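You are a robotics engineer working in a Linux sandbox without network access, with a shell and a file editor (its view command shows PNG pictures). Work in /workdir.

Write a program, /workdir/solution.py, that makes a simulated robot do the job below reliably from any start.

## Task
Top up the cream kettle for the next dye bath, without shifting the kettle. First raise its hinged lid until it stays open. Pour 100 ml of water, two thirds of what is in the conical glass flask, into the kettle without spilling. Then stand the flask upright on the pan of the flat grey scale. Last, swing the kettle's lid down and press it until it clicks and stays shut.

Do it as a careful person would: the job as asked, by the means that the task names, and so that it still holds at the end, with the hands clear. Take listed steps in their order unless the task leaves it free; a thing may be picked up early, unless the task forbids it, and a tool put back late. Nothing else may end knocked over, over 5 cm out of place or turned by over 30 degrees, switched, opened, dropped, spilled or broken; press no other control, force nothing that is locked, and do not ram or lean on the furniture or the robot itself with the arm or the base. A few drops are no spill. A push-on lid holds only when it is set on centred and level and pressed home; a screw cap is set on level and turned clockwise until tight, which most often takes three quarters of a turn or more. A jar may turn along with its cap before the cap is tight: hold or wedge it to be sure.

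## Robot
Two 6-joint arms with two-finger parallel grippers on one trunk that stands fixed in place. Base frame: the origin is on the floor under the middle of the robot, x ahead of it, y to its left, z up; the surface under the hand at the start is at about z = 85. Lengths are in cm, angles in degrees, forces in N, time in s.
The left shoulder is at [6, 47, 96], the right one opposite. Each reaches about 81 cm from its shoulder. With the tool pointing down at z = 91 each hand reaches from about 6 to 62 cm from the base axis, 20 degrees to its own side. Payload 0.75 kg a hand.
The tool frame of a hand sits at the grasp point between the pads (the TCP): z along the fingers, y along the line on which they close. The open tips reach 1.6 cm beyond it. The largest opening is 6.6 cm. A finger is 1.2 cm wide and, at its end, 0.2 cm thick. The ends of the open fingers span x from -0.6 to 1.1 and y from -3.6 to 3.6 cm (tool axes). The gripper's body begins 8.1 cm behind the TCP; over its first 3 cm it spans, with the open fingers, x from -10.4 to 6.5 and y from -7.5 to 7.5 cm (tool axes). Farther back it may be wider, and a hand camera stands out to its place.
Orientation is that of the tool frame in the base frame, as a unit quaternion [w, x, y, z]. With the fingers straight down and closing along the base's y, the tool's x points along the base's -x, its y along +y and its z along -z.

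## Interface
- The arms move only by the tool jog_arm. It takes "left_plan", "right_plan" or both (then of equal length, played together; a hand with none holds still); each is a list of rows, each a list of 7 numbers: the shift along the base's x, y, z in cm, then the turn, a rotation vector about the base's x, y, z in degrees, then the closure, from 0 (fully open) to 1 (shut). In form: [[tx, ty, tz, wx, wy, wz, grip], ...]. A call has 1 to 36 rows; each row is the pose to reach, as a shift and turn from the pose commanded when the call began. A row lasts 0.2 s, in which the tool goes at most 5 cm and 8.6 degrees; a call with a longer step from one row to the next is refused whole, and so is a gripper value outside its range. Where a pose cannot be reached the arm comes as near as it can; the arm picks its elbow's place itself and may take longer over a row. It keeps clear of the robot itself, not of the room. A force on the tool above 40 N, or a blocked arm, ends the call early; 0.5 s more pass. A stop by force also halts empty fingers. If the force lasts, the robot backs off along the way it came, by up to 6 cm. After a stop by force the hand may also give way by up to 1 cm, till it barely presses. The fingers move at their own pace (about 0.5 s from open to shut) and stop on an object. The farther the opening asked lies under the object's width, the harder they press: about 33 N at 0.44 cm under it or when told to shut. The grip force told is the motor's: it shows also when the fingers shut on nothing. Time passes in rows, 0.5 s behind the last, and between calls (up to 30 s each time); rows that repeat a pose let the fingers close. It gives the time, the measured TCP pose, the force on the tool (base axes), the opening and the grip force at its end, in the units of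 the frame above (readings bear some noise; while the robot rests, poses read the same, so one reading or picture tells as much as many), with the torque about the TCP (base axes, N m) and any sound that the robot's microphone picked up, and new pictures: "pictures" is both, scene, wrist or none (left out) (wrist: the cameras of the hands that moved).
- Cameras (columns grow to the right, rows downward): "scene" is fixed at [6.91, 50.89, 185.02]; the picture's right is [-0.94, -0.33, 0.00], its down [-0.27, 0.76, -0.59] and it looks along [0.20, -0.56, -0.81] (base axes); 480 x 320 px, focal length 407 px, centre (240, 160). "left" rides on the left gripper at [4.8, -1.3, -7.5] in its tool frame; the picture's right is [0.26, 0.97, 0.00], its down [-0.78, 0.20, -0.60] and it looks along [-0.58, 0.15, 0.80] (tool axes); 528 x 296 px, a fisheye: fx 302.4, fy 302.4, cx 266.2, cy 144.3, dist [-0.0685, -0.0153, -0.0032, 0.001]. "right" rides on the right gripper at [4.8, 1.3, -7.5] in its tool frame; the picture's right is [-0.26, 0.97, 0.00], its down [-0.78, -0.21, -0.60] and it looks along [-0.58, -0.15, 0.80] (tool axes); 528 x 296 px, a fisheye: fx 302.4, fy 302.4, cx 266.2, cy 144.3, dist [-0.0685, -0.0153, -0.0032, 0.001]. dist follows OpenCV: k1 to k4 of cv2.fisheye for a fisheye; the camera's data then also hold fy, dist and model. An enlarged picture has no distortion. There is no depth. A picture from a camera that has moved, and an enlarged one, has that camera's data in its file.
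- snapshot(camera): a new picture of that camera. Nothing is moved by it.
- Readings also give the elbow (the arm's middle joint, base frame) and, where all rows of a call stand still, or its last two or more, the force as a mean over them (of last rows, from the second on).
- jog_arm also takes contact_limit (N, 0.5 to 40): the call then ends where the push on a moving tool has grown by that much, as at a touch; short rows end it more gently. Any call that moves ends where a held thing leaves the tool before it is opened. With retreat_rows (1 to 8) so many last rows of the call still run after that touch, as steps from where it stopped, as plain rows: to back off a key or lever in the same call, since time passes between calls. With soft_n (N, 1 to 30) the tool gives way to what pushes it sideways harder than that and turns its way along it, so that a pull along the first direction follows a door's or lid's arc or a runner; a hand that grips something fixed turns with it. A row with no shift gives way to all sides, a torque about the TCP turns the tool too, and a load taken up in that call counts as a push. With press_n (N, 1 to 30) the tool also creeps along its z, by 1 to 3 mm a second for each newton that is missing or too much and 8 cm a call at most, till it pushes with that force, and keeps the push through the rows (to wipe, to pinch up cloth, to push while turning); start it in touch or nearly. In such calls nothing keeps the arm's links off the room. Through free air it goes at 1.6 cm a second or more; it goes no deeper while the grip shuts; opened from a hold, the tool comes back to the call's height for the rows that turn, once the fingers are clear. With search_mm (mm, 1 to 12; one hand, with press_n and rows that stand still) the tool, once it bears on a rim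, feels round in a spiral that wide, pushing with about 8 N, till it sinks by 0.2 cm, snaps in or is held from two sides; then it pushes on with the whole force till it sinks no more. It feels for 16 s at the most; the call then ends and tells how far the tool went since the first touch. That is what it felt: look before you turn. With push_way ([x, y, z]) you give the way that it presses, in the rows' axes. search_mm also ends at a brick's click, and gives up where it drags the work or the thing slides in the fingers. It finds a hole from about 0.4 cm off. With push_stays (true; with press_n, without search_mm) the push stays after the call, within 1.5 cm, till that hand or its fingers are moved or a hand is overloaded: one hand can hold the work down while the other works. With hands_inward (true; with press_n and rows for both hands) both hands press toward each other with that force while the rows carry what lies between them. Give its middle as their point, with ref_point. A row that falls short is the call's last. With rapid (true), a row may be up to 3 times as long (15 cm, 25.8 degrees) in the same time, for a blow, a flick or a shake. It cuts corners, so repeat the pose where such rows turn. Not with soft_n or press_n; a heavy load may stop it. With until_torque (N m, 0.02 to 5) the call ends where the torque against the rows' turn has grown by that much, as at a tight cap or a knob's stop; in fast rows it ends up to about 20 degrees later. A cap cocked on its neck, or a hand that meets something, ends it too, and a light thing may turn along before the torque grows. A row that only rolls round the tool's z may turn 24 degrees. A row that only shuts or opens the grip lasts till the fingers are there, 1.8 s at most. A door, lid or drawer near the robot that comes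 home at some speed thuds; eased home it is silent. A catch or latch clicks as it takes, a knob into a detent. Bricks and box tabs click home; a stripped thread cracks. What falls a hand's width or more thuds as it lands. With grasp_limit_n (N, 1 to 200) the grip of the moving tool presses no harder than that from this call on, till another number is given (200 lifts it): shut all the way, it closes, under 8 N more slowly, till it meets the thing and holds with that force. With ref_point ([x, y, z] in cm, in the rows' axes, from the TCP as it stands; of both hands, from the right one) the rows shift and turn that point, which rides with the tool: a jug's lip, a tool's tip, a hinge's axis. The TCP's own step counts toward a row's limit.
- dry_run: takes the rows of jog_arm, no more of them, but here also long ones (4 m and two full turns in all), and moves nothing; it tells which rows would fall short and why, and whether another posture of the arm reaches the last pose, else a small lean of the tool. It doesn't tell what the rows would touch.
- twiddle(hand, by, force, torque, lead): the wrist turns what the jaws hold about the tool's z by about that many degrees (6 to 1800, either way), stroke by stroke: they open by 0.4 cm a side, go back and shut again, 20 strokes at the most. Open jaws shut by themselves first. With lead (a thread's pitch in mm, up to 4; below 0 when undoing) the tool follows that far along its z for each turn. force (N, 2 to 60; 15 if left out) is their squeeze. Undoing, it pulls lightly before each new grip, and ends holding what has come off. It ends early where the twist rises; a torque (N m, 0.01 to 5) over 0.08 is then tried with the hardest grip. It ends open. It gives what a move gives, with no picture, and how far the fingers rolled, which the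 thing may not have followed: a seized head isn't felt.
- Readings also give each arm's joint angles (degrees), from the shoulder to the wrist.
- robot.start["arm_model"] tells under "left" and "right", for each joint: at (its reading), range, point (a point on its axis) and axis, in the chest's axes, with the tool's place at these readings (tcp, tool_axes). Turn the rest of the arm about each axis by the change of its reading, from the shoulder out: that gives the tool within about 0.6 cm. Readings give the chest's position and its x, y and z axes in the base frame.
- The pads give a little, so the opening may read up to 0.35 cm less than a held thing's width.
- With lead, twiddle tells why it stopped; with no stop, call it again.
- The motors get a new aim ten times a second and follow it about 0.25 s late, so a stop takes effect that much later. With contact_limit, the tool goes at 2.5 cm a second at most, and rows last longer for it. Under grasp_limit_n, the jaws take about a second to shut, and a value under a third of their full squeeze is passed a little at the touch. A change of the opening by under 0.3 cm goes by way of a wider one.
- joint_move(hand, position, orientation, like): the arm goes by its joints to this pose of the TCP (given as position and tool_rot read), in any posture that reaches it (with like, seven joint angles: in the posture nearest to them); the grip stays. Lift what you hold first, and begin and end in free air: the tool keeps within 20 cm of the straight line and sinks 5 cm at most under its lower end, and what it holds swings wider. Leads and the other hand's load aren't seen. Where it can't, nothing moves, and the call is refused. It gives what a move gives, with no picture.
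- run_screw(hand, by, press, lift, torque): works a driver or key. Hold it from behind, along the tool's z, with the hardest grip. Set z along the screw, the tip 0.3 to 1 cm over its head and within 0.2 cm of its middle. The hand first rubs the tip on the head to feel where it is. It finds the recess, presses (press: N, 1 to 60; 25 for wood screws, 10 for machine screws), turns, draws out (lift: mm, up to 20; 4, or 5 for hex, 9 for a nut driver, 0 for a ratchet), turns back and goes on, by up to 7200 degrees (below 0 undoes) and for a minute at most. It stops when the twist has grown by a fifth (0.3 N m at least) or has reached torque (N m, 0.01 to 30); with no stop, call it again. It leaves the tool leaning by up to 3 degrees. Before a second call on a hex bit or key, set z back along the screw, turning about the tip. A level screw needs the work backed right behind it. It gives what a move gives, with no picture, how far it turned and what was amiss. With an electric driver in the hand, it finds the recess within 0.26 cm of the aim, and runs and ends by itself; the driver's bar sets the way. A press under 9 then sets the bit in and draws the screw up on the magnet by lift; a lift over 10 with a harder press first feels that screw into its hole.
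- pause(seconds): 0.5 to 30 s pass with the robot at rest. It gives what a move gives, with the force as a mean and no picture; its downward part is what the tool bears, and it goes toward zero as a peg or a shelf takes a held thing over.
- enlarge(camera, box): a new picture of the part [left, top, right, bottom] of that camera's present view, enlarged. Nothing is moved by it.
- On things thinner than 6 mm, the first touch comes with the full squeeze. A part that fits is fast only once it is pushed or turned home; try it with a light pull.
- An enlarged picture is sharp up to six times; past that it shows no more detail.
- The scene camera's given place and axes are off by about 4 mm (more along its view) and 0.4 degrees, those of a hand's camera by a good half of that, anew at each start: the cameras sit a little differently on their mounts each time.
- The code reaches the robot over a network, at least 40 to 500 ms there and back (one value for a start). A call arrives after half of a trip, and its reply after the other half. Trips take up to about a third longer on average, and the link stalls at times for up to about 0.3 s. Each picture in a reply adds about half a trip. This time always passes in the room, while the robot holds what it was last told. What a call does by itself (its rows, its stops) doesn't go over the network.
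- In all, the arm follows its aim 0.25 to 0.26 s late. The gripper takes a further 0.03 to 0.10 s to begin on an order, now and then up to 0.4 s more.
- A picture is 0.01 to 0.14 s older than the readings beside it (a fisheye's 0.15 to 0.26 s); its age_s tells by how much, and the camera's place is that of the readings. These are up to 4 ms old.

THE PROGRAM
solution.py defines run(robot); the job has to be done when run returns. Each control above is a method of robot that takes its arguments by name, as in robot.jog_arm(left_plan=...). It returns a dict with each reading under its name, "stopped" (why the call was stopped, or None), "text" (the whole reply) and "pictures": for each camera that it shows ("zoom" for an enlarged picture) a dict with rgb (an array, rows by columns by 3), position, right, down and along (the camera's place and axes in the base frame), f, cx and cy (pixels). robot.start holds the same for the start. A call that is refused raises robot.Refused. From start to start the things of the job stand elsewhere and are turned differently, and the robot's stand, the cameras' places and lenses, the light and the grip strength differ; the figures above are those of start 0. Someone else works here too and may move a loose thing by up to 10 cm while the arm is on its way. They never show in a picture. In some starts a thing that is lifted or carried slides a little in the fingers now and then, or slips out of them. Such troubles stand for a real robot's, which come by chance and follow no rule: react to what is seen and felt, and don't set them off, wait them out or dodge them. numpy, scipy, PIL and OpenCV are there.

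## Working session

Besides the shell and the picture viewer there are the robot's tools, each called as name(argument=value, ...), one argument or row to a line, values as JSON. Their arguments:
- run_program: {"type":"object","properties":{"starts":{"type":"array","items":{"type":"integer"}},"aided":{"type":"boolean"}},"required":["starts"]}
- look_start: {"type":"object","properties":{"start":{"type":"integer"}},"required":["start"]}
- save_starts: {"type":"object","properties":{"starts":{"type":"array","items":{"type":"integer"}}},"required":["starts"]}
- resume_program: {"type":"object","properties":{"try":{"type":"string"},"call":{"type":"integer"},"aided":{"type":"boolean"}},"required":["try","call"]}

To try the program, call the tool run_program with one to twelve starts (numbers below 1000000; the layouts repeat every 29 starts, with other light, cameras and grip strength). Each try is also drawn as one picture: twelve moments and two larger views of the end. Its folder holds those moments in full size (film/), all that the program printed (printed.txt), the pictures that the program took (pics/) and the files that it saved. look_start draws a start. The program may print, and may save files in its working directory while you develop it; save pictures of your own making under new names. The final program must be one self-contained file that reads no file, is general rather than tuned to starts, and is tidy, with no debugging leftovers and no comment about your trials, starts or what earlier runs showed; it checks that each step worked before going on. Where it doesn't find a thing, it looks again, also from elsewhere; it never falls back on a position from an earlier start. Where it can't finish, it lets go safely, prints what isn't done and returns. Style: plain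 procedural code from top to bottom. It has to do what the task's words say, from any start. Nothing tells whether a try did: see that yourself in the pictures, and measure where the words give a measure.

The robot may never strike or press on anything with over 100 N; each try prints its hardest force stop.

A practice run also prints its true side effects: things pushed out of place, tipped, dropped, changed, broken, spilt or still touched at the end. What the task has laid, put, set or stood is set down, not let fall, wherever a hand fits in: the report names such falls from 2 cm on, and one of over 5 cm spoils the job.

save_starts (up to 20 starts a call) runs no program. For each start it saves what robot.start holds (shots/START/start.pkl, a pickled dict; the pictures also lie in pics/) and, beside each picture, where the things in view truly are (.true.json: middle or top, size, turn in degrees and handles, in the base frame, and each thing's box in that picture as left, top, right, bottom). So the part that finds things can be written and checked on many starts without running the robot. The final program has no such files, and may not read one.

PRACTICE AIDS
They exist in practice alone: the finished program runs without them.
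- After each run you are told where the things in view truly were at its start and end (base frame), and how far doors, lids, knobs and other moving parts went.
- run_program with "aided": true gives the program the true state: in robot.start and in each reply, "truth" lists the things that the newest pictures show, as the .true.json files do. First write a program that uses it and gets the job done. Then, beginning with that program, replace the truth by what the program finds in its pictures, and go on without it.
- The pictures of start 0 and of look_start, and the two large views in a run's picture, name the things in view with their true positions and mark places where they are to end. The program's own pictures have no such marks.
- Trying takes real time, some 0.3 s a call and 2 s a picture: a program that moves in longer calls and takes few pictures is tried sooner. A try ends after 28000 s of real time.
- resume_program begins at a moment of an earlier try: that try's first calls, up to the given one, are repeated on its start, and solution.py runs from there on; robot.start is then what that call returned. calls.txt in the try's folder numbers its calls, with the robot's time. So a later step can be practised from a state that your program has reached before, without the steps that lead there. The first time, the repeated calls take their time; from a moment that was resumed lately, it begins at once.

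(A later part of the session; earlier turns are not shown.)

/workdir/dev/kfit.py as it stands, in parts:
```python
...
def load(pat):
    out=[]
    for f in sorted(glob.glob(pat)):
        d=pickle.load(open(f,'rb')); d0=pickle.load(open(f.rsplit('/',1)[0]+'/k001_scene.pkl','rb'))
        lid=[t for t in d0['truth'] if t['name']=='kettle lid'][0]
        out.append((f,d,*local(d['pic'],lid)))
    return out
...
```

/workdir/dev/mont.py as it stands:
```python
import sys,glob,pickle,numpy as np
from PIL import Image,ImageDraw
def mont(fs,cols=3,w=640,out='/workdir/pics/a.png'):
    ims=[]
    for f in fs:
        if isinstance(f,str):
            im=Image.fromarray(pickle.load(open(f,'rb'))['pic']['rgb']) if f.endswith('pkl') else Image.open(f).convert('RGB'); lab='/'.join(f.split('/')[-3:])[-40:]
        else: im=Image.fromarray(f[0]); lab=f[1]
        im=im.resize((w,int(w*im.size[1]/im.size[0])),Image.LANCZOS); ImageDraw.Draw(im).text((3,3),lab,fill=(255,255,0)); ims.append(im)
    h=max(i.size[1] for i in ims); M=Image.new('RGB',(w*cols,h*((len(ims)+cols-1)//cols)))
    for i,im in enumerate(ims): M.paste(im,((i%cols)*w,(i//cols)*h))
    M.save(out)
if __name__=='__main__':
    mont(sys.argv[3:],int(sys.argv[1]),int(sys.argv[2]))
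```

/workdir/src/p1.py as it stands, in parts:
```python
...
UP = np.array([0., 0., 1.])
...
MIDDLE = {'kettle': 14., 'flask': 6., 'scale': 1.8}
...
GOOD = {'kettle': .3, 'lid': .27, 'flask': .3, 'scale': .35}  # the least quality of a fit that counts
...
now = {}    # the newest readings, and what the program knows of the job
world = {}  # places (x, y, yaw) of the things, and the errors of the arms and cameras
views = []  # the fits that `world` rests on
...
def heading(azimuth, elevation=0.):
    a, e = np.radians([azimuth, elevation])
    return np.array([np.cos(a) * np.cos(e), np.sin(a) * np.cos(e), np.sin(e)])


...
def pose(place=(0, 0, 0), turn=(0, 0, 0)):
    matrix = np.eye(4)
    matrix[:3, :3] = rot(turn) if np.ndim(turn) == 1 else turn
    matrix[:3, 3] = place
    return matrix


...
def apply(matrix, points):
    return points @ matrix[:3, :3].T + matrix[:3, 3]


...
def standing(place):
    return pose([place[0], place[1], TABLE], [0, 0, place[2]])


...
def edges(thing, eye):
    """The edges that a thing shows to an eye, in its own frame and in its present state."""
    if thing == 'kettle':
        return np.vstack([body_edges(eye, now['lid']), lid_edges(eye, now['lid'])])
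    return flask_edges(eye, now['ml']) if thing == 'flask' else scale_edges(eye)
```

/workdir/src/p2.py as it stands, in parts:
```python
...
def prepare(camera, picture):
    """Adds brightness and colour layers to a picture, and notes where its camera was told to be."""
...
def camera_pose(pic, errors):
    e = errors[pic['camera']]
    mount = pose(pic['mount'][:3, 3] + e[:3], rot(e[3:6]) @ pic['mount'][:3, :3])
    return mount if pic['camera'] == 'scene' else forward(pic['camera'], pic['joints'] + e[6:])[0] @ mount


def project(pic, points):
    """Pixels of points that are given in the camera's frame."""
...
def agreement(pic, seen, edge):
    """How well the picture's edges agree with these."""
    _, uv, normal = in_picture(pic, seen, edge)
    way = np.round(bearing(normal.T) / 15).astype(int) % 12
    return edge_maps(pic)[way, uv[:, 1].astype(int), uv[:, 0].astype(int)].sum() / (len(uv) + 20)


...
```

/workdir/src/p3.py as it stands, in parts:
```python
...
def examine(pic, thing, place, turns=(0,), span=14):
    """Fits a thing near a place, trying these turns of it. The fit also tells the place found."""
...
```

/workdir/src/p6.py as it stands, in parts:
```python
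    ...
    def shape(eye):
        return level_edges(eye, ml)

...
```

View /workdir/pics/a.png

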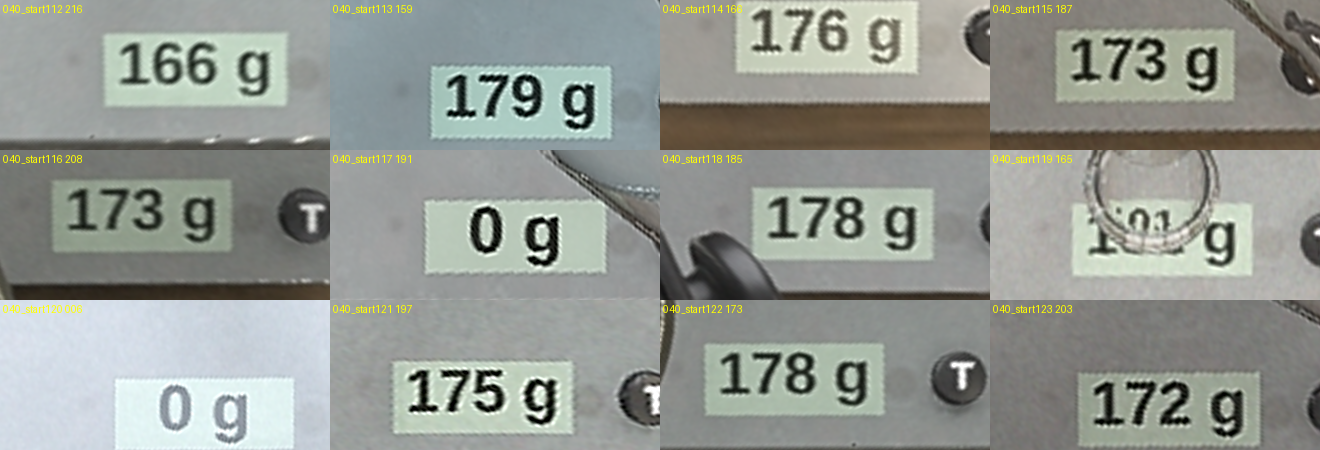

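```bash
cd /workdir; grep -E "call .*right|HOLD|<< pour|<< water|>> grasp|>> pour" runs/040_start117/log.txt | sed -E 's/F \[[^]]*\]//; s/\{.*flask/ flask/; s/, .scale.*//' | cut -c1-170 | sed -n '18,100p'
```

```text
[72.1]  call 71 joint_move right 0 q [-3, 29, 77, 63, 89, 82]  w 6.6 0.0  
[73.2]  call 72 pause right 0 q [-3, 29, 77, 63, 89, 82]  w 6.6 0.0  
[75.1]  call 75 joint_move right 0 q [3, 9, 96, 59, 77, 58]  w 6.6 0.0  
[76.3]  call 76 joint_move right 0 q [10, -10, 116, 55, 66, 35]  w 6.6 0.1  
[77.3]  call 77 pause right 0 q [10, -10, 116, 55, 65, 34]  w 6.6 0.0  
[82.9]  call 80 jog_arm right 3 q [10, -10, 116, 55, 65, 34]  w 6.6 0.1  
[84.0]  call 81 joint_move right 0 q [-8, -14, 109, 50, 63, 33]  w 6.6 0.0  
[85.2]  call 82 joint_move right 0 q [-27, -9, 116, 52, 73, 38]  w 6.6 0.1  
[86.4]  call 83 joint_move right 0 q [-47, -5, 122, 53, 82, 42]  w 6.6 0.2  
[87.4]  call 84 joint_move right 0 q [-39, 1, 133, 60, 89, 46]  w 6.6 0.0  
[87.4] >> grasp_neck
[88.8]  call 86 jog_arm right 2 q [-32, 2, 135, 65, 82, 45]  w 6.6 0.1  
[90.1]  call 88 jog_arm right 2 q [-24, 3, 136, 71, 77, 44]  w 6.6 0.0  
[91.7]  call 89 jog_arm right 3 q [-23, 4, 136, 71, 77, 44]  w 3.06 33.1  
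[92.9]  call 90 jog_arm right 3 q [-24, 1, 135, 69, 78, 48]  w 3.06 33.0  
[94.0]  call 91 jog_arm right 3 q [-24, -8, 130, 67, 83, 62]  w 3.06 32.8  
[94.0] >> pour
[94.0] HOLD [-0.3, -0.0, 0.04, 0.0, 0.0, 0.0] slope 20.11 pose [32.62, -39.45, 99.22] 0.25
[102.2]  call 94 jog_arm right 26 q [59, -1, 102, 56, 21, 117]  w 2.99 33.2  
[102.2] HOLD [-0.3, -0.0, -0.87, 0.0, 0.0, 0.0] slope 20.85 pose [26.22, -4.83, 108.07] 0.8
[106.5]  call 97 jog_arm right 16 q [57, 29, 73, 86, 38, 147]  w 2.99 33.4  
[106.5] HOLD [-0.72, -0.0, 0.1, 0.0, 0.0, 0.0] slope 21.13 pose [25.56, 9.53, 110.69] 61.3
[108.8]  call 100 jog_arm right 6 q [59, 34, 68, 90, 39, 153]  w 2.99 32.5  
[114.8]  call 101 jog_arm right 27 q [58, 35, 70, 103, 44, 159]  w 2.99 32.8  
[116.0]  call 102 jog_arm right 3 q [58, 35, 70, 103, 44, 161]  w 2.99 33.0  
[119.5]  call 103 pause right 0 q [58, 35, 70, 103, 44, 161]  w 2.99 33.1  
[121.5]  call 104 jog_arm right 7 q [59, 31, 71, 87, 38, 149]  w 2.99 33.3  
[125.6]  call 105 jog_arm right 17 q [59, 0, 101, 50, 21, 122]  w 2.99 33.0  
[125.6] << pour 92.03 [0.33, 0.35, 0.41, 0.5, 0.3, 0.34, 0.29, 0.23, 0.32, 0.47, 0.35, 0.44, 0.23, 0.22, 0.29]  flask': [25.6, -5.6, 108.8, 1.0]
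[125.6] HOLD [-0.7, -0.0, -0.07, 0.0, 0.0, 0.0] slope 22.17 pose [26.21, -4.77, 108.84] 0.73
[130.2]  call 108 jog_arm right 17 q [26, 12, 106, 93, 28, 72]  w 2.99 32.9  
[131.7]  call 110 jog_arm right 3 q [26, 12, 107, 95, 28, 70]  w 2.99 33.0  
[132.4]  call 111 jog_arm right 1 q [26, 13, 107, 95, 28, 71]  w 2.99 32.6  
[133.2]  call 112 jog_arm right 1 q [26, 12, 106, 93, 28, 71]  w 2.99 32.8  
[134.0]  call 113 jog_arm right 1 q [26, 12, 107, 94, 28, 70]  w 2.99 32.9  
[136.6]  call 114 pause right 0 q [26, 13, 107, 94, 28, 70]  w 2.99 32.7  
[138.4]  call 116 pause right 0 q [26, 13, 107, 94, 28, 70]  w 2.99 32.7  
[140.2]  call 118 pause right 0 q [26, 13, 107, 94, 28, 70]  w 2.99 33.5  
[140.2] << water_left 59.48   flask': [45.7, -20.1, 98.8, 1.0]
[140.2] >> pour
[140.2] HOLD [-0.68, -0.0, 0.17, 0.0, 0.0, 0.0] slope 22.6 pose [46.52, -19.24, 98.96] 0.33
[147.0]  call 122 jog_arm right 19 q [59, 0, 100, 46, 22, 127]  w 2.99 32.5  
[147.0] HOLD [-0.8, -0.0, 0.28, 0.0, 0.0, 0.0] slope 22.04 pose [26.39, -5.07, 109.13] 1.4
[151.4]  call 125 jog_arm right 16 q [58, 30, 72, 84, 38, 148]  w 2.92 33.3  
[151.4] HOLD [-1.11, -0.0, 0.06, 0.0, 0.0, 0.0] slope 22.11 pose [24.9, 9.88, 109.75] 60.22
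[153.7]  call 128 jog_arm right 6 q [58, 35, 67, 89, 41, 155]  w 2.92 33.2  
[159.9]  call 129 jog_arm right 28 q [57, 36, 68, 101, 45, 162]  w 2.92 33.0  
[161.1]  call 130 jog_arm right 3 q [57, 36, 68, 102, 45, 163]  w 2.92 33.1  
[164.7]  call 131 pause right 0 q [57, 36, 68, 102, 45, 163]  w 2.92 32.6  
[167.0]  call 132 jog_arm right 8 q [59, 32, 70, 85, 39, 151]  w 2.92 32.9  
[171.2]  call 133 jog_arm right 17 q [59, 1, 99, 47, 22, 125]  w 2.81 33.1  
[171.2] << pour 93.38 [0.38, 0.27, 0.48, 0.47, 0.3, 0.48, 0.27, 0.26, 0.34, 0.21, 0.21, 0.27, 0.33, 0.24, 0.33]  flask': [25.5, -5.7, 109.3, 5.0]
[171.2] HOLD [-1.46, -0.0, -0.38, 0.0, 0.0, 0.0] slope 22.26 pose [26.09, -5.14, 108.72] 0.4
[175.9]  call 136 jog_arm right 17 q [26, 14, 105, 93, 28, 74]  w 2.81 33.5  
[177.3]  call 138 jog_arm right 3 q [26, 14, 105, 90, 27, 74]  w 2.81 33.2  
[178.1]  call 139 jog_arm right 1 q [26, 13, 105, 92, 28, 73]  w 2.81 33.4  
[180.7]  call 140 pause right 0 q [26, 13, 105, 92, 28, 73]  w 2.81 33.3  
[182.6]  call 142 pause right 0 q [27, 13, 105, 92, 28, 73]  w 2.81 33.0  
[184.3]  call 144 pause right 0 q [27, 13, 105, 92, 28, 73]  w 2.81 33.5  
[185.9]  call 146 jog_arm right 2 q [27, 13, 102, 72, 26, 94]  w 2.67 33.4  
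[186.8]  call 147 jog_arm right 1 q [27, 13, 102, 69, 26, 95]  w 2.67 33.1  
[189.3]  call 148 pause right 0 q [27, 13, 102, 69, 26, 96]  w 2.67 33.4  
[191.2]  call 150 pause right 0 q [27, 13, 101, 69, 26, 96]  w 2.67 33.1  
[193.0]  call 152 pause right 0 q [27, 13, 101, 69, 26, 96]  w 2.67 33.0  
[194.4]  call 154 jog_arm right 1 q [27, 13, 100, 59, 27, 106]  w 2.67 32.4  
[197.0]  call 155 pause right 0 q [27, 13, 100, 58, 27, 106]  w 2.67 32.9  
[198.9]  call 157 pause right 0 q [27, 13, 100, 58, 27, 106]  w 2.67 33.2  
[200.7]  call 159 pause right 0 q [27, 13, 99, 58, 27, 106]  w 2.67 33.2  
[200.7] << water_left 53.01   flask': [45.2, -21.0, 100.0, 1.0]
[200.7] HOLD [-1.16, -0.0, -0.18, 0.0, 0.0, 0.0] slope 31.26 pose [46.6, -19.15, 99.26] 0.18
[203.7]  call 163 jog_arm right 6 q [24, 16, 97, 61, 38, 97]  w 2.67 32.7  
[205.1]  call 164 jog_arm right 3 q [24, 16, 96, 61, 38, 97]  w 6.55 0.1  
[206.5]  call 165 joint_move right 0 q [12, 0, 86, 28, 63, 50]  w 6.55 0.1  
[208.0]  call 166 joint_move right 0 q [1, -15, 75, -5, 87, 2]  w 6.55 0.1  
[210.6]  call 172 joint_move right 0 q [-24, -16, 75, -5, 87, 2]  w 6.55 0.1  
[213.4]  call 178 joint_move right 0 q [1, -15, 65, -5, 86, 2]  w 6.55 0.2  
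[214.8]  call 180 joint_move right 0 q [26, -15, 66, -5, 87, 2]  w 6.55 0.1  
[216.4]  call 182 joint_move right 0 q [51, -15, 65, -5, 86, 2]  w 6.55 0.0  
[218.9]  call 185 joint_move right 0 q [26, -15, 70, -5, 87, 2]  w 6.55 0.1  
[220.2]  call 186 joint_move right 0 q [1, -15, 76, -4, 87, 2]  w 6.55 0.0  
```

```bash
cd /workdir; for r in runs/03[3-9]_start* runs/040_start*; do [ -f $r/log.txt ] && echo $r $(grep -E "call .*right" $r/log.txt | grep -oE " w [0-9.]+ (2|3)[0-9]\.[0-9]" | awk '{print $2}' | uniq | tr '\n' ' '); done | cut -c1-200; ls runs/040_start117/*right*
```

```text
runs/033_start15 3.18
runs/034_start15 2.86 0.0
runs/036_start100 3.2 3.17 3.15 3.01 2.94 2.97
runs/037_start100
runs/038_start100
runs/039_start100 3.17 3.2 0.0 3.17 3.13 3.2 3.17 3.1 3.08 3.06
runs/039_start27 3.16 3.12 3.08 3.04 3.0 3.08 3.04
runs/039_start74 3.26 3.24 0.0 3.16 3.08 2.96 3.18 3.12 3.1 3.08 3.06 3.1
runs/040_start112 3.1 3.01 2.91
runs/040_start113 3.15
runs/040_start114 3.15 3.12 3.04
runs/040_start115 3.21
runs/040_start116 3.2 3.13 3.03 2.92
runs/040_start117 3.06 2.99 2.92 2.81 2.67
runs/040_start118 3.08
runs/040_start119 3.15 3.11
runs/040_start120
runs/040_start121 3.12
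runs/040_start122 3.17 3.13
runs/040_start123 3.09
runs/040_start117/f015_right.jpg
runs/040_start117/f017_right.jpg
runs/040_start117/f019_right.jpg
runs/040_start117/f021_right.jpg
runs/040_start117/f023_right.jpg
runs/040_start117/f024_right.jpg
runs/040_start117/f025_right.jpg
runs/040_start117/f141_right.jpg
runs/040_start117/f142_right.jpg
runs/040_start117/k060_right.pkl
runs/040_start117/k065_right.pkl
runs/040_start117/k069_right.pkl
runs/040_start117/k074_right.pkl
runs/040_start117/k079_right.pkl
runs/040_start117/k085_right.pkl
runs/040_start117/k087_right.pkl
runs/040_start117/k092_right.pkl
runs/040_start117/k096_right.pkl
runs/040_start117/k099_right.pkl
runs/040_start117/k106_right.pkl
runs/040_start117/k120_right.pkl
runs/040_start117/k124_right.pkl
runs/040_start117/k127_right.pkl
runs/040_start117/k134_right.pkl
runs/040_start117/k161_right.pkl
runs/040_start117/k179_right.pkl
runs/040_start117/k181_right.pkl
runs/040_start117/k183_right.pkl
```

```bash
cd /workdir; python3 dev/mont.py 3 520 runs/040_start117/k{092,096,099,120,124,127,134,161}_right.pkl
```

```text
(no output)
```

View /workdir/pics/a.png

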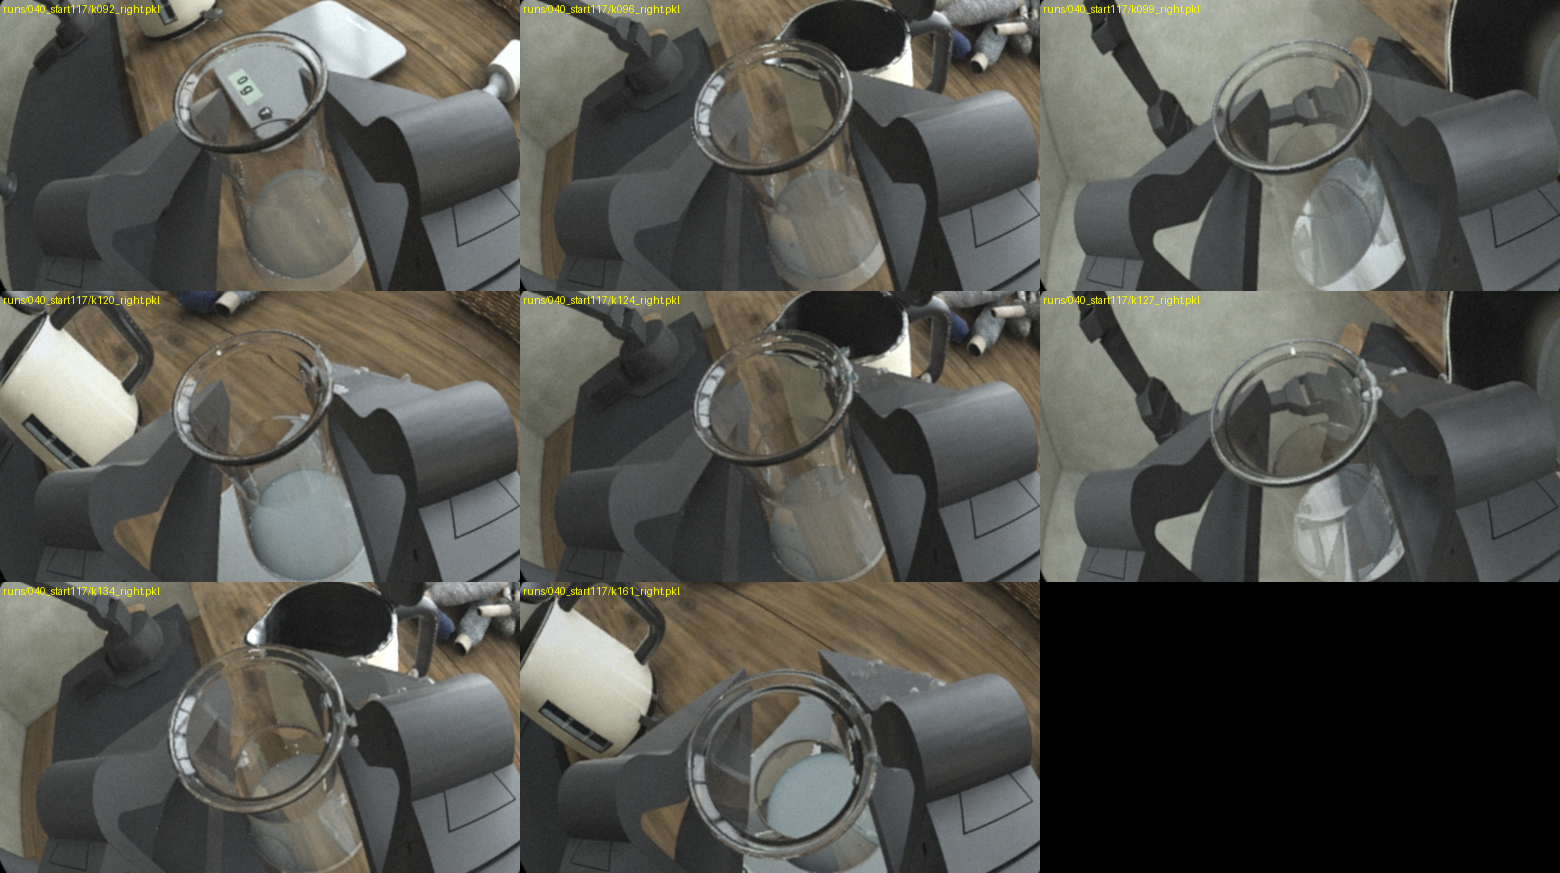

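```bash
cd /workdir/dev; head -30 t15.py; cat ed.py; ls /tmp/R.pkl; ls ../runs | wc -l; du -sh ../runs; df -h /workdir | tail -1
```

```text
from t1 import *
import glob
exec(''.join(open(f).read() for f in sorted(glob.glob('/workdir/src/p[3-7].py'))))
def loads(f):
    w,v,n=pickle.load(open('/workdir/runs/'+f,'rb')); world.clear(); world.update(w); views[:]=v; now.update(n)
if __name__=='__main__':
    loads('024_start2/state_open_lid.pkl'); print({k:v.round(1).tolist() for k,v in world.items()},now['lid'])
    for slope in (20,11,32,0,45):
        S=list(best_styles(neck_hold(slope))); print(slope,len(S),[(s[0].tolist(),round(s[1]),s[2],q.round().astype(int).tolist()) for s,q in S[:4]])
    t=time.time(); P=flask_plan(); print(P is not None,time.time()-t)
def sub(f,a,b,n=1):
    f='/workdir/'+f; s=open(f).read(); assert s.count(a)>=1,('missing',a[:60]); assert n==0 or s.count(a)==n,('many',a[:60]); open(f,'w').write(s.replace(a,b))
def cut(f,a,b,new):
    f='/workdir/'+f; s=open(f).read(); i=s.index(a); j=s.index(b,i+1) if b else len(s); open(f,'w').write(s[:i]+new+s[j:])
/tmp/R.pkl
119
8.1G	../runs
/dev/vda        252G  9.8G   72G  13% /
```

```bash
cd /workdir/dev; cat t1.py | head -20; cat > t70.py <<'E'
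from t15 import *
def loadpic(f):
    d=pickle.load(open(f,'rb')); world.clear(); world.update(d['world']); now.update(d['now']); p=d['pic']
    q=prepare('scene',p); q.update(p); return q,d
def distinct(pic,thing,found):
    seen=found['seen']; edge=edges(thing,inv(seen)[:3,3])
    a=agreement(pic,seen,edge)
    return a,[a/np.mean([agreement(pic,seen@pose(k*heading(t)),edge) for t in range(0,360,30)]) for k in (.5,1.,1.5)]
TURNS={'kettle': range(0, 360, 8), 'scale': (-6, 0, 6, 174, 180, 186), 'flask': (0,)}
if __name__=='__main__':
  for r in sorted(glob.glob('/workdir/runs/03[0-4]_start*')+glob.glob('/workdir/runs/040_start*')):
    try: w,v,n=pickle.load(open(r+'/state_open_lid.pkl','rb'))
    except Exception: continue
    out=[]
    for k,thing in (('k002','kettle'),('k004','flask'),('k006','scale')):
        try: pic,d=loadpic(f'{r}/{k}_scene.pkl')
        except Exception: continue
        place=[x for n_,x in w.items() if n_.startswith(thing)][0]
        f=examine(pic,thing,place,(0,),40)
        a,D=distinct(pic,thing,f); out.append(f"{thing} q{f['quality']:.2f} a{a:.2f} {np.round(D,2).tolist()}")
    print(r[-12:],' | '.join(out))
  for f,place in (('040_start120/k080_scene',[65.69,21.91,0]),('040_start117/k183_right',[79.92,13.92,0])):
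    pic,d=loadpic(f'/workdir/runs/{f}.pkl'); views[:]=[dict(camera='right')]*3
    f=examine(pic,'flask',np.array(place),(0,),40); print(f['quality'],distinct(pic,'flask',f))
E
python3 t70.py
```

```text
import sys,json,pickle,time; sys.path.insert(0,'/workdir/dev')
exec(open('/workdir/src/p1.py').read()+open('/workdir/src/p2.py').read())
def truth_places(things):
    T={t['name']:t for t in things}; o={}
    if 'kettle lid' in T:
        c=np.array(T['kettle lid']['centre']); o['kettle']=np.r_[c[:2],bearing(np.array(T['kettle lid']['pivot'])-c)]
    if 'conical flask' in T: o['flask']=np.r_[T['conical flask']['centre'][:2],0]
    if 'yarn scale pan' in T: o['scale']=np.r_[np.array(T['yarn scale pan']['top'][:2])-[1.8,0],0]
    return o
def reset():
    world.clear(); views.clear(); world.update(scene=np.zeros(6),left=np.zeros(12),right=np.zeros(12)); now.update(lid=0.,ml=150.)
def draw(pic,seen,edge,s=2):
    im=cv2.resize(pic['rgb'],None,fx=s,fy=s,interpolation=cv2.INTER_CUBIC)
    for u,v in in_picture(pic,seen,edge)[1]*s: cv2.circle(im,(int(u),int(v)),1,(255,0,0),-1)
    return im
if __name__=='__main__':
  for s in range(40):
    reset(); d=pickle.load(open(f'/workdir/shots/{s}/start.pkl','rb')); now.update(d)
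    P=truth_places(json.load(open(f'/workdir/shots/{s}/pics/000_scene.true.json'))['things']); pic=prepare('scene',d['pictures']['scene']); line=f'{s}'
    for th in P:
/032_start15 kettle q0.53 a0.44 [1.5700000524520874, 2.4600000381469727, 3.2300000190734863] | flask q0.61 a0.43 [2.25, 3.759999990463257, 4.889999866485596] | scale q0.76 a0.54 [2.1500000953674316, 3.2799999713897705, 3.7799999713897705]
/032_start28 kettle q0.62 a0.51 [1.6299999952316284, 2.5799999237060547, 3.390000104904175] | flask q0.44 a0.36 [2.1500000953674316, 3.200000047683716, 3.940000057220459] | scale q0.75 a0.56 [2.4800000190734863, 3.7799999713897705, 4.159999847412109]
/032_start60 kettle q0.70 a0.51 [1.6299999952316284, 2.3499999046325684, 2.859999895095825] | flask q0.51 a0.38 [2.0199999809265137, 3.259999990463257, 4.119999885559082] | scale q0.72 a0.51 [1.8200000524520874, 2.940000057220459, 3.2300000190734863]
/032_start66 kettle q0.70 a0.53 [1.7799999713897705, 2.8399999141693115, 3.7100000381469727] | flask q0.60 a0.47 [2.450000047683716, 4.210000038146973, 5.349999904632568] | scale q0.76 a0.54 [2.380000114440918, 3.559999942779541, 4.019999980926514]
/032_start72 kettle q0.59 a0.49 [1.600000023841858, 2.630000114440918, 3.490000009536743] | flask q0.59 a0.44 [2.319999933242798, 3.869999885559082, 5.28000020980835] | scale q0.76 a0.55 [2.2200000286102295, 3.440000057220459, 3.9600000381469727]
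/032_start74 kettle q0.62 a0.46 [1.6100000143051147, 2.4600000381469727, 3.0399999618530273] | flask q0.60 a0.43 [2.490000009536743, 4.159999847412109, 5.25] | scale q0.76 a0.53 [2.2899999618530273, 3.3499999046325684, 3.75]
/032_start81 kettle q0.68 a0.52 [1.7400000095367432, 2.759999990463257, 3.859999895095825] | flask q0.59 a0.44 [2.319999933242798, 3.859999895095825, 4.71999979019165] | scale q0.76 a0.54 [2.319999933242798, 3.4800000190734863, 3.9800000190734863]
/032_start83 kettle q0.68 a0.50 [1.7200000286102295, 2.809999942779541, 3.7300000190734863] | flask q0.55 a0.43 [2.2100000381469727, 3.5899999141693115, 4.789999961853027] | scale q0.72 a0.53 [2.009999990463257, 3.25, 3.609999895095825]
040_start112 kettle q0.64 a0.47 [1.6200000047683716, 2.5, 3.2899999618530273] | flask q0.48 a0.38 [2.0199999809265137, 3.259999990463257, 4.190000057220459] | scale q0.61 a0.44 [1.850000023841858, 3.119999885559082, 3.299999952316284]
040_start113 kettle q0.64 a0.47 [1.659999966621399, 2.609999895095825, 3.309999942779541] | flask q0.60 a0.47 [2.4000000953674316, 4.059999942779541, 5.46999979019165] | scale q0.78 a0.56 [2.4200000762939453, 3.700000047683716, 4.179999828338623]
040_start114 kettle q0.71 a0.54 [1.6699999570846558, 2.549999952316284, 3.380000114440918] | flask q0.59 a0.43 [1.9199999570846558, 3.180000066757202, 4.510000228881836] | scale q0.77 a0.53 [2.0199999809265137, 3.0799999237060547, 3.490000009536743]
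040_start115 kettle q0.69 a0.53 [1.6299999952316284, 2.5, 3.319999933242798] | flask q0.62 a0.44 [2.2799999713897705, 3.890000104904175, 4.789999961853027] | scale q0.76 a0.53 [2.2300000190734863, 3.319999933242798, 3.8399999141693115]
040_start116 kettle q0.55 a0.44 [1.5399999618530273, 2.450000047683716, 3.2799999713897705] | flask q0.60 a0.43 [2.109999895095825, 3.5, 4.800000190734863] | scale q0.71 a0.50 [2.0999999046325684, 3.240000009536743, 3.700000047683716]
040_start117 kettle q0.65 a0.52 [1.6200000047683716, 2.569999933242798, 3.630000114440918] | flask q0.62 a0.46 [2.4200000762939453, 4.150000095367432, 5.570000171661377] | scale q0.77 a0.54 [2.3299999237060547, 3.4600000381469727, 3.9700000286102295]
040_start118 kettle q0.64 a0.48 [1.7100000381469727, 2.7300000190734863, 3.4800000190734863] | flask q0.59 a0.44 [2.299999952316284, 3.7899999618530273, 5.199999809265137] | scale q0.73 a0.51 [2.1700000762939453, 3.3399999141693115, 3.7799999713897705]
040_start119 kettle q0.63 a0.49 [1.5800000429153442, 2.4200000762939453, 3.190000057220459] | flask q0.58 a0.43 [2.4100000858306885, 3.799999952316284, 5.090000152587891] | scale q0.75 a0.54 [2.4800000190734863, 3.700000047683716, 4.139999866485596]
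040_start120 kettle q0.66 a0.48 [1.590000033378601, 2.4700000286102295, 3.2699999809265137] | flask q0.57 a0.45 [1.9299999475479126, 3.319999933242798, 4.909999847412109] | scale q0.71 a0.51 [2.1700000762939453, 3.4200000762939453, 3.819999933242798]
040_start121 kettle q0.65 a0.47 [1.600000023841858, 2.4000000953674316, 3.049999952316284] | flask q0.61 a0.43 [2.069999933242798, 3.4100000858306885, 4.590000152587891] | scale q0.76 a0.51 [2.009999990463257, 3.0799999237060547, 3.4100000858306885]
040_start122 kettle q0.66 a0.50 [1.7699999809265137, 3.009999990463257, 4.070000171661377] | flask q0.57 a0.42 [2.259999990463257, 3.7799999713897705, 5.300000190734863] | scale q0.65 a0.46 [2.2899999618530273, 3.509999990463257, 3.569999933242798]
040_start123 kettle q0.63 a0.47 [1.5299999713897705, 2.2100000381469727, 2.8299999237060547] | flask q0.63 a0.44 [2.3499999046325684, 3.940000057220459, 4.869999885559082] | scale q0.75 a0.50 [2.2100000381469727, 3.299999952316284, 3.700000047683716]
0.3754832047328509 (np.float32(0.21783598), [np.float32(1.1204973), np.float32(1.1938884), np.float32(1.230782)])
0.3330294403779943 (np.float32(0.25683916), [np.float32(1.046531), np.float32(1.1863207), np.float32(1.3567137)])
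```

```bash
cd /workdir/dev; cat > t71.py <<'E'
from t70 import *
import collections
S=collections.defaultdict(list)
for r in sorted(glob.glob('/workdir/runs/040_start*'))+sorted(glob.glob('/workdir/runs/032_start*')):
    for fn in sorted(glob.glob(r+'/k*.pkl'))[::2]:
        pic,d=loadpic(fn); views[:]=[dict(camera='right'),dict(camera='left')]*3
        for thing in ('kettle','flask','scale'):
            if thing not in world: continue
            at=apply(inv(camera_pose(pic,world)),apply(standing(world[thing]),MIDDLE[thing]*UP)); uv=project(pic,at)
            if at[2]<3 or not (30<uv[0]<pic['rgb'].shape[1]-30 and 30<uv[1]<290): continue
            f=examine(pic,thing,world[thing])
            if f['quality']>GOOD[thing]:
                a,D=distinct(pic,thing,f); S[thing,pic['camera'],'zoom' if pic['f']>500 else 'whole'].append((round(float(D[2]),2),round(float(f['quality']),2),fn[14:]))
for k,v in S.items(): print(k,len(v),'median',np.median([x[0] for x in v]),sorted(v)[:4])
E
time python3 t71.py
```

```text
('kettle', 'scene', 'whole') 42 median 1.9849999999999999 [(1.61, 0.64, '032_start28/k003_scene.pkl'), (1.61, 0.64, '032_start28/k005_scene.pkl'), (1.72, 0.64, '032_start60/k003_scene.pkl'), (1.74, 0.63, '032_start60/k005_scene.pkl')]
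('flask', 'scene', 'whole') 20 median 1.9249999999999998 [(1.58, 0.61, '040_start114/k005_scene.pkl'), (1.68, 0.54, '040_start116/k005_scene.pkl'), (1.69, 0.54, '040_start122/k005_scene.pkl'), (1.7, 0.49, '032_start83/k005_scene.pkl')]
('kettle', 'scene', 'zoom') 138 median 3.3 [(2.25, 0.52, '040_start112/k140_scene.pkl'), (2.42, 0.56, '032_start28/k130_scene.pkl'), (2.43, 0.56, '032_start28/k102_scene.pkl'), (2.44, 0.51, '040_start119/k100_scene.pkl')]
('scale', 'scene', 'zoom') 187 median 3.47 [(2.04, 0.44, '040_start112/k140_scene.pkl'), (2.42, 0.45, '040_start112/k137_scene.pkl'), (2.47, 0.54, '040_start116/k092_scene.pkl'), (2.53, 0.43, '040_start112/k116_scene.pkl')]
('kettle', 'left', 'whole') 80 median 3.82 [(2.71, 0.59, '040_start113/k142_left.pkl'), (2.83, 0.58, '040_start113/k052_left.pkl'), (2.9, 0.55, '040_start116/k047_left.pkl'), (2.95, 0.51, '040_start116/k185_left.pkl')]
('scale', 'left', 'whole') 32 median 2.105 [(1.37, 0.35, '040_start116/k185_left.pkl'), (1.75, 0.4, '040_start113/k038_left.pkl'), (1.76, 0.44, '040_start116/k047_left.pkl'), (1.79, 0.38, '040_start116/k031_left.pkl')]
('flask', 'right', 'whole') 31 median 3.91 [(2.18, 0.38, '040_start122/k064_right.pkl'), (2.91, 0.55, '040_start123/k074_right.pkl'), (3.1, 0.51, '040_start122/k069_right.pkl'), (3.12, 0.38, '040_start123/k165_right.pkl')]
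('scale', 'right', 'whole') 33 median 2.51 [(1.51, 0.62, '040_start123/k074_right.pkl'), (1.63, 0.53, '040_start123/k064_right.pkl'), (1.97, 0.49, '040_start121/k099_right.pkl'), (2.03, 0.51, '040_start115/k093_right.pkl')]
('kettle', 'right', 'whole') 73 median 2.54 [(1.37, 0.67, '040_start123/k074_right.pkl'), (1.54, 0.59, '032_start28/k096_right.pkl'), (1.57, 0.6, '040_start115/k093_right.pkl'), (1.63, 0.58, '040_start122/k084_right.pkl')]
('flask', 'left', 'whole') 15 median 1.9 [(1.27, 0.32, '040_start113/k052_left.pkl'), (1.38, 0.31, '040_start114/k050_left.pkl'), (1.44, 0.43, '040_start116/k047_left.pkl'), (1.45, 0.32, '032_start81/k057_left.pkl')]
('flask', 'scene', 'zoom') 61 median 4.72 [(2.76, 0.35, '040_start121/k164_scene.pkl'), (2.98, 0.33, '032_start60/k145_scene.pkl'), (3.28, 0.33, '040_start114/k129_scene.pkl'), (3.49, 0.53, '040_start121/k168_scene.pkl')]
('scale', 'scene', 'whole') 2 median 1.9899999999999998 [(1.91, 0.71, '040_start117/k167_scene.pkl'), (2.07, 0.72, '032_start15/k107_scene.pkl')]
real	1m11.616s
user	1m2.261s
sys	0m8.296s
```

```bash
cd /workdir/dev; cat > t72.py <<'E'
from t70 import *
import collections
def distinct(pic,thing,found):
    seen=found['seen']; edge=edges(thing,inv(seen)[:3,3]); a=agreement(pic,seen,edge)
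    return [round(float(a/np.mean([agreement(pic,pose(turn=np.degrees(k/pic['f'])*heading(t))@seen,edge) for t in range(0,360,45)])),2) for k in (12,20)]
S=collections.defaultdict(list); F=collections.defaultdict(list); rng=np.random.default_rng(0); N=0
for r in sorted(glob.glob('/workdir/runs/040_start*'))+sorted(glob.glob('/workdir/runs/032_start*')):
    for fn in sorted(glob.glob(r+'/k*.pkl'))[::2]:
        pic,d=loadpic(fn); views[:]=[dict(camera='right'),dict(camera='left')]*3
        kind=pic['camera']=='scene' and pic['f']>500
        if pic['camera']=='scene' and not kind: continue
        cam=camera_pose(pic,world)
        for thing in ('kettle','flask','scale'):
            if thing not in world: continue
            at=apply(inv(cam),apply(standing(world[thing]),MIDDLE[thing]*UP)); uv=project(pic,at)
            if at[2]>3 and (30<uv[0]<pic['rgb'].shape[1]-30 and 30<uv[1]<290):
                f=examine(pic,thing,world[thing])
                if f['quality']>GOOD[thing]: S[thing,kind].append((distinct(pic,thing,f),round(float(f['quality']),2),round(norm(at)),fn[14:]))
            for _ in range(60):
                p=np.r_[rng.uniform(16,70),rng.uniform(-64,64),rng.uniform(-180,180)]
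                at=apply(inv(cam),apply(standing(p),MIDDLE[thing]*UP)); uv=project(pic,at)
                if at[2]>15 and (30<uv[0]<pic['rgb'].shape[1]-30 and 30<uv[1]<290) and norm((p-world[thing])[:2])>12:
                    f=examine(pic,thing,p,(0,),40); N+=1
                    if f['quality']>GOOD[thing] and norm((f['at']-world[thing])[:2])>5: F[thing,kind].append((distinct(pic,thing,f),round(float(f['quality']),2),round(norm(at)),fn[14:]))
                    break
for k,v in S.items(): print('T',k,len(v),'median',np.median([x[0] for x in v],0),sorted(v)[:4])
for k,v in F.items(): print('F',k,len(v),'of',N,'median',np.median([x[0] for x in v],0),sorted(v)[::-1][:5])
E
time python3 t72.py
```

```text
T ('kettle', True) 138 median [2.99 3.77] [([2.18, 2.82], 0.56, 109, '032_start28/k130_scene.pkl'), ([2.18, 2.85], 0.56, 109, '032_start28/k102_scene.pkl'), ([2.25, 2.83], 0.51, 100, '040_start119/k100_scene.pkl'), ([2.25, 2.86], 0.52, 94, '040_start112/k140_scene.pkl')]
T ('scale', True) 187 median [3.57 4.82] [([2.01, 2.86], 0.44, 125, '040_start112/k140_scene.pkl'), ([2.63, 3.49], 0.45, 125, '040_start112/k137_scene.pkl'), ([2.66, 3.35], 0.54, 146, '040_start116/k092_scene.pkl'), ([2.71, 2.96], 0.43, 125, '040_start112/k116_scene.pkl')]
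T ('kettle', False) 153 median [2.62 3.55] [([1.66, 1.85], 0.41, 35, '032_start74/k115_right.pkl'), ([1.69, 1.88], 0.38, 30, '040_start116/k103_right.pkl'), ([1.77, 2.35], 0.44, 28, '032_start28/k111_right.pkl'), ([1.84, 2.41], 0.5, 28, '032_start28/k138_right.pkl')]
T ('scale', False) 65 median [3.01 3.98] [([1.52, 1.81], 0.35, 53, '040_start116/k185_left.pkl'), ([1.81, 2.55], 0.53, 53, '040_start123/k064_right.pkl'), ([2.12, 2.55], 0.52, 50, '040_start116/k188_left.pkl'), ([2.2, 2.99], 0.57, 48, '040_start116/k040_left.pkl')]
T ('flask', False) 46 median [2.68  3.595] [([1.77, 1.92], 0.32, 68, '032_start81/k057_left.pkl'), ([1.79, 2.71], 0.32, 69, '040_start113/k052_left.pkl'), ([1.81, 3.04], 0.32, 20, '040_start116/k176_right.pkl'), ([2.18, 2.34], 0.56, 64, '032_start28/k042_left.pkl')]
T ('flask', True) 61 median [3.24 4.67] [([1.81, 2.51], 0.35, 112, '040_start121/k164_scene.pkl'), ([1.85, 2.93], 0.4, 99, '040_start119/k130_scene.pkl'), ([1.9, 2.82], 0.33, 136, '040_start114/k129_scene.pkl'), ([2.02, 3.04], 0.45, 111, '040_start113/k130_scene.pkl')]
F ('flask', False) 19 of 1473 median [1.64 1.79] [([2.44, 2.89], 0.34, 59, '040_start116/k040_left.pkl'), ([2.1, 2.06], 0.35, 94, '040_start116/k188_left.pkl'), ([1.98, 1.79], 0.3, 73, '040_start116/k197_left.pkl'), ([1.89, 2.23], 0.4, 80, '040_start116/k047_left.pkl'), ([1.8, 2.26], 0.3, 41, '032_start74/k034_right.pkl')]
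F ('kettle', True) 4 of 1473 median [1.85 2.07] [([1.98, 2.54], 0.31, 105, '040_start112/k152_scene.pkl'), ([1.91, 2.02], 0.31, 88, '032_start60/k063_scene.pkl'), ([1.79, 2.12], 0.31, 110, '040_start121/k025_scene.pkl'), ([1.37, 1.46], 0.31, 101, '032_start60/k015_scene.pkl')]
F ('kettle', False) 29 of 1473 median [1.49 1.66] [([2.64, 3.18], 0.35, 94, '032_start60/k069_right.pkl'), ([1.87, 1.91], 0.34, 60, '040_start116/k185_left.pkl'), ([1.83, 2.26], 0.32, 90, '040_start122/k084_right.pkl'), ([1.82, 1.83], 0.36, 106, '040_start123/k074_right.pkl'), ([1.79, 1.9], 0.32, 65, '040_start117/k183_right.pkl')]
F ('scale', False) 12 of 1473 median [1.395 1.67 ] [([2.45, 2.89], 0.36, 61, '032_start81/k200_left.pkl'), ([2.3, 2.14], 0.37, 82, '032_start72/k128_right.pkl'), ([1.98, 2.2], 0.35, 74, '032_start81/k190_left.pkl'), ([1.64, 1.92], 0.38, 38, '040_start115/k119_right.pkl'), ([1.42, 1.56], 0.38, 50, '040_start113/k108_right.pkl')]
F ('flask', True) 2 of 1473 median [1.485 1.78 ] [([1.54, 1.88], 0.3, 125, '032_start74/k025_scene.pkl'), ([1.43, 1.68], 0.31, 116, '040_start118/k151_scene.pkl')]
F ('scale', True) 3 of 1473 median [2.53 3.02] [([3.41, 3.76], 0.43, 120, '032_start81/k010_scene.pkl'), ([2.53, 3.02], 0.42, 123, '040_start119/k068_scene.pkl'), ([1.88, 2.33], 0.38, 104, '040_start121/k078_scene.pkl')]
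real	1m25.733s
user	1m17.738s
sys	0m8.059s
```

```bash
cd /workdir; for s in 112 122; do grep -E "<< gauge|<< water|<< pour|HOLD|call .* pause" runs/040_start$s/log.txt | sed -E 's/F \[[^]]*\]//; s/\{.*flask/ flask/; s/, .scale.*//' | cut -c1-130 | awk '/<< pour/{p=1} p'; done; ls runs/040_start112/k1[2-9]*scene* runs/040_start122/k1[2-9]*scene* | tr '\n' ' '
```

```text
[132.9] << pour 92.24 [0.13, 0.14, 0.33, 0.28, 0.26, 0.5, 0.13, 0.15, 0.35, 0.48, 0.19, 0.27, 0.13, 0.15, 0.28]  flask': [28.0, -1
[132.9] HOLD [-0.6, -0.0, -0.58, 0.0, 0.0, 0.0] slope 20.07 pose [27.98, -0.98, 109.4] 0.9
[142.5]  call 121 pause right 0 q [28, 22, 94, 97, 23, 73]  w 3.01 33.2  
[142.5] << gauge [66.09, -3.12]   flask': [51.1, -14.8, 99.9, 2.0]
[144.3]  call 123 pause right 0 q [28, 21, 94, 97, 23, 73]  w 3.01 33.1  
[144.3] << gauge [65.22, -3.0]   flask': [51.1, -14.7, 100.0, 2.0]
[146.0]  call 125 pause right 0 q [28, 21, 94, 97, 23, 73]  w 3.01 32.7  
[146.0] << gauge [65.92, -3.2]   flask': [51.1, -14.7, 100.1, 2.0]
[150.0]  call 128 pause right 0 q [28, 21, 93, 87, 22, 82]  w 3.01 33.2  
[150.0] << gauge [69.21, -0.03]   flask': [50.9, -15.0, 99.9, 1.0]
[151.9]  call 130 pause right 0 q [28, 21, 92, 87, 22, 82]  w 3.01 33.4  
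[151.9] << gauge [68.68, 0.06]   flask': [51.0, -15.0, 100.0, 1.0]
[153.7]  call 132 pause right 0 q [28, 21, 92, 87, 22, 82]  w 3.01 32.3  
[153.7] << gauge [69.16, -0.04]   flask': [51.0, -15.0, 100.1, 1.0]
[153.7] << water_left 69.16   flask': [51.0, -15.0, 100.1, 1.0]
[153.7] HOLD [-0.57, -0.0, 0.02, 0.0, 0.0, 0.0] slope 23.19 pose [51.15, -15.08, 100.06] 0.73
[161.4] HOLD [-0.94, -0.0, -0.45, 0.0, 0.0, 0.0] slope 23.91 pose [27.67, -1.94, 108.35] 0.4
[165.9] HOLD [-0.98, -0.0, -0.1, 0.0, 0.0, 0.0] slope 24.19 pose [28.37, 13.29, 110.36] 61.73
[180.9]  call 146 pause right 0 q [56, 42, 58, 107, 35, 164]  w 2.91 32.4  
[187.0] << pour 94.39 [0.41, 0.19, 0.53, 0.24, 0.16, 0.26, 0.29, 0.28, 0.4, 0.1, 0.1, 0.18, 0.35, 0.16, 0.32]  flask': [27.4, -1.7
[187.0] HOLD [-1.01, -0.0, -0.23, 0.0, 0.0, 0.0] slope 24.58 pose [27.46, -1.48, 108.93] 0.9
[200.4]  call 157 pause right 0 q [30, 22, 92, 84, 18, 86]  w 2.91 32.6  
[200.4] << gauge [10.0, 8.29]   flask': [50.9, -15.0, 99.2, 1.0]
[202.4]  call 159 pause right 0 q [30, 22, 92, 84, 18, 86]  w 2.91 33.5  
[202.4] << gauge [10.0, 8.42]   flask': [50.9, -15.0, 99.1, 1.0]
[204.2]  call 161 pause right 0 q [30, 22, 92, 84, 18, 86]  w 2.91 32.7  
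[204.2] << gauge [10.0, 8.38]   flask': [50.9, -15.0, 99.0, 1.0]
[209.0]  call 164 pause right 0 q [24, 19, 96, 86, 22, 82]  w 2.91 33.3  
[209.0] << gauge [53.92, -0.61]   flask': [51.1, -18.9, 99.3, 0.0]
[210.9]  call 166 pause right 0 q [24, 19, 96, 86, 23, 82]  w 2.91 33.0  
[210.9] << gauge [54.0, -0.63]   flask': [51.1, -18.9, 99.3, 0.0]
[212.7]  call 168 pause right 0 q [24, 19, 96, 86, 23, 82]  w 2.91 33.2  
[212.7] << gauge [54.08, -0.65]   flask': [51.0, -18.9, 99.3, 0.0]
[212.7] << water_left 54.0   flask': [51.0, -18.9, 99.3, 0.0]
[212.7] HOLD [-1.01, -0.0, -0.12, 0.0, 0.0, 0.0] slope 25.19 pose [51.18, -19.04, 99.11] 0.86
[215.8] HOLD [-1.05, -0.0, 0.01, 0.0, 0.0, 0.0] slope 25.17 pose [50.99, -15.26, 99.04] 0.8
[240.0]  call 193 pause right 0 q [0, -16, 75, 0, 84, 0]  w 6.59 0.0  
[259.6]  call 208 pause right 0 q [0, -16, 75, 0, 84, 0]  w 6.59 0.1  
[180.3] << pour 92.25 [0.4, 0.21, 0.44, 0.23, 0.22, 0.23, 0.32, 0.22, 0.47, 0.22, 0.16, 0.2, 0.31, 0.26, 0.44]  flask': [24.9, -9.
[180.3] HOLD [-0.27, 0.0, 0.06, 0.0, 0.0, 0.0] slope 19.2 pose [25.25, -9.21, 109.28] 0.55
[194.4]  call 118 pause right 0 q [21, 15, 105, 99, 40, 60]  w 3.13 32.0  
[194.4] << gauge [53.18, -1.38]   flask': [46.1, -18.6, 99.3, 1.0]
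[197.2]  call 120 pause right 0 q [21, 15, 105, 99, 40, 60]  w 3.13 32.6  
[197.2] << gauge [51.52, -1.31]   flask': [46.2, -18.6, 99.3, 1.0]
[199.9]  call 122 pause right 0 q [21, 15, 105, 99, 40, 60]  w 3.13 32.3  
[199.9] << gauge [40.69, -1.2]   flask': [46.2, -18.6, 99.4, 1.0]
[202.7]  call 124 pause right 0 q [21, 15, 105, 99, 40, 60]  w 3.13 32.7  
[202.7] << gauge [39.07, -1.43]   flask': [46.3, -18.6, 99.4, 1.0]
[205.6]  call 126 pause right 0 q [21, 15, 105, 99, 40, 60]  w 3.13 31.9  
[205.6] << gauge [40.44, -1.19]   flask': [46.3, -18.6, 99.4, 1.0]
[205.6] << water_left 40.69   flask': [46.3, -18.6, 99.4, 1.0]
[205.6] HOLD [0.08, -0.0, -0.03, 0.0, 0.0, 0.0] slope 21.25 pose [46.79, -18.21, 99.37] 2.58
[210.7] HOLD [-0.02, -0.0, -0.04, 0.0, 0.0, 0.0] slope 20.82 pose [46.3, -15.0, 99.18] 0.78
[239.7]  call 148 pause right 0 q [-1, -15, 74, 0, 88, -5]  w 6.59 0.0  
[265.5]  call 163 pause right 0 q [-1, -15, 74, 0, 88, -5]  w 6.59 0.1  
runs/040_start112/k122_scene.pkl runs/040_start112/k124_scene.pkl runs/040_start112/k126_scene.pkl runs/040_start112/k129_scene.pkl runs/040_start112/k131_scene.pkl runs/040_start112/k133_scene.pkl runs/040_start112/k135_scene.pkl runs/040_start112/k137_scene.pkl runs/040_start112/k140_scene.pkl runs/040_start112/k150_scene.pkl runs/040_start112/k152_scene.pkl runs/040_start112/k158_scene.pkl runs/040_start112/k160_scene.pkl runs/040_start112/k162_scene.pkl runs/040_start112/k165_scene.pkl runs/040_start112/k167_scene.pkl runs/040_start112/k169_scene.pkl runs/040_start112/k171_scene.pkl runs/040_start112/k173_scene.pkl runs/040_start112/k182_scene.pkl runs/040_start112/k186_scene.pkl runs/040_start122/k121_scene.pkl runs/040_start122/k123_scene.pkl runs/040_start122/k125_scene.pkl runs/040_start122/k127_scene.pkl runs/040_start122/k129_scene.pkl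 runs/040_start122/k131_scene.pkl runs/040_start122/k138_scene.pkl runs/040_start122/k142_scene.pkl 
```

```bash
cd /workdir; python3 dev/mont.py 3 560 runs/040_start112/k{122,129,158,165}_scene.pkl runs/040_start122/k{121,125}_scene.pkl; ls dev/t5*.py dev/t6*.py; grep -l gauge dev/t*.py
```

```text
dev/t5.py
dev/t50.py
dev/t6.py
dev/t60.py
dev/t61.py
dev/t62.py
dev/t63.py
dev/t64.py
dev/t65.py
dev/t19.py
dev/t32.py
dev/t41.py
dev/t42.py
dev/t43.py
dev/t44.py
dev/t45.py
dev/t46.py
```

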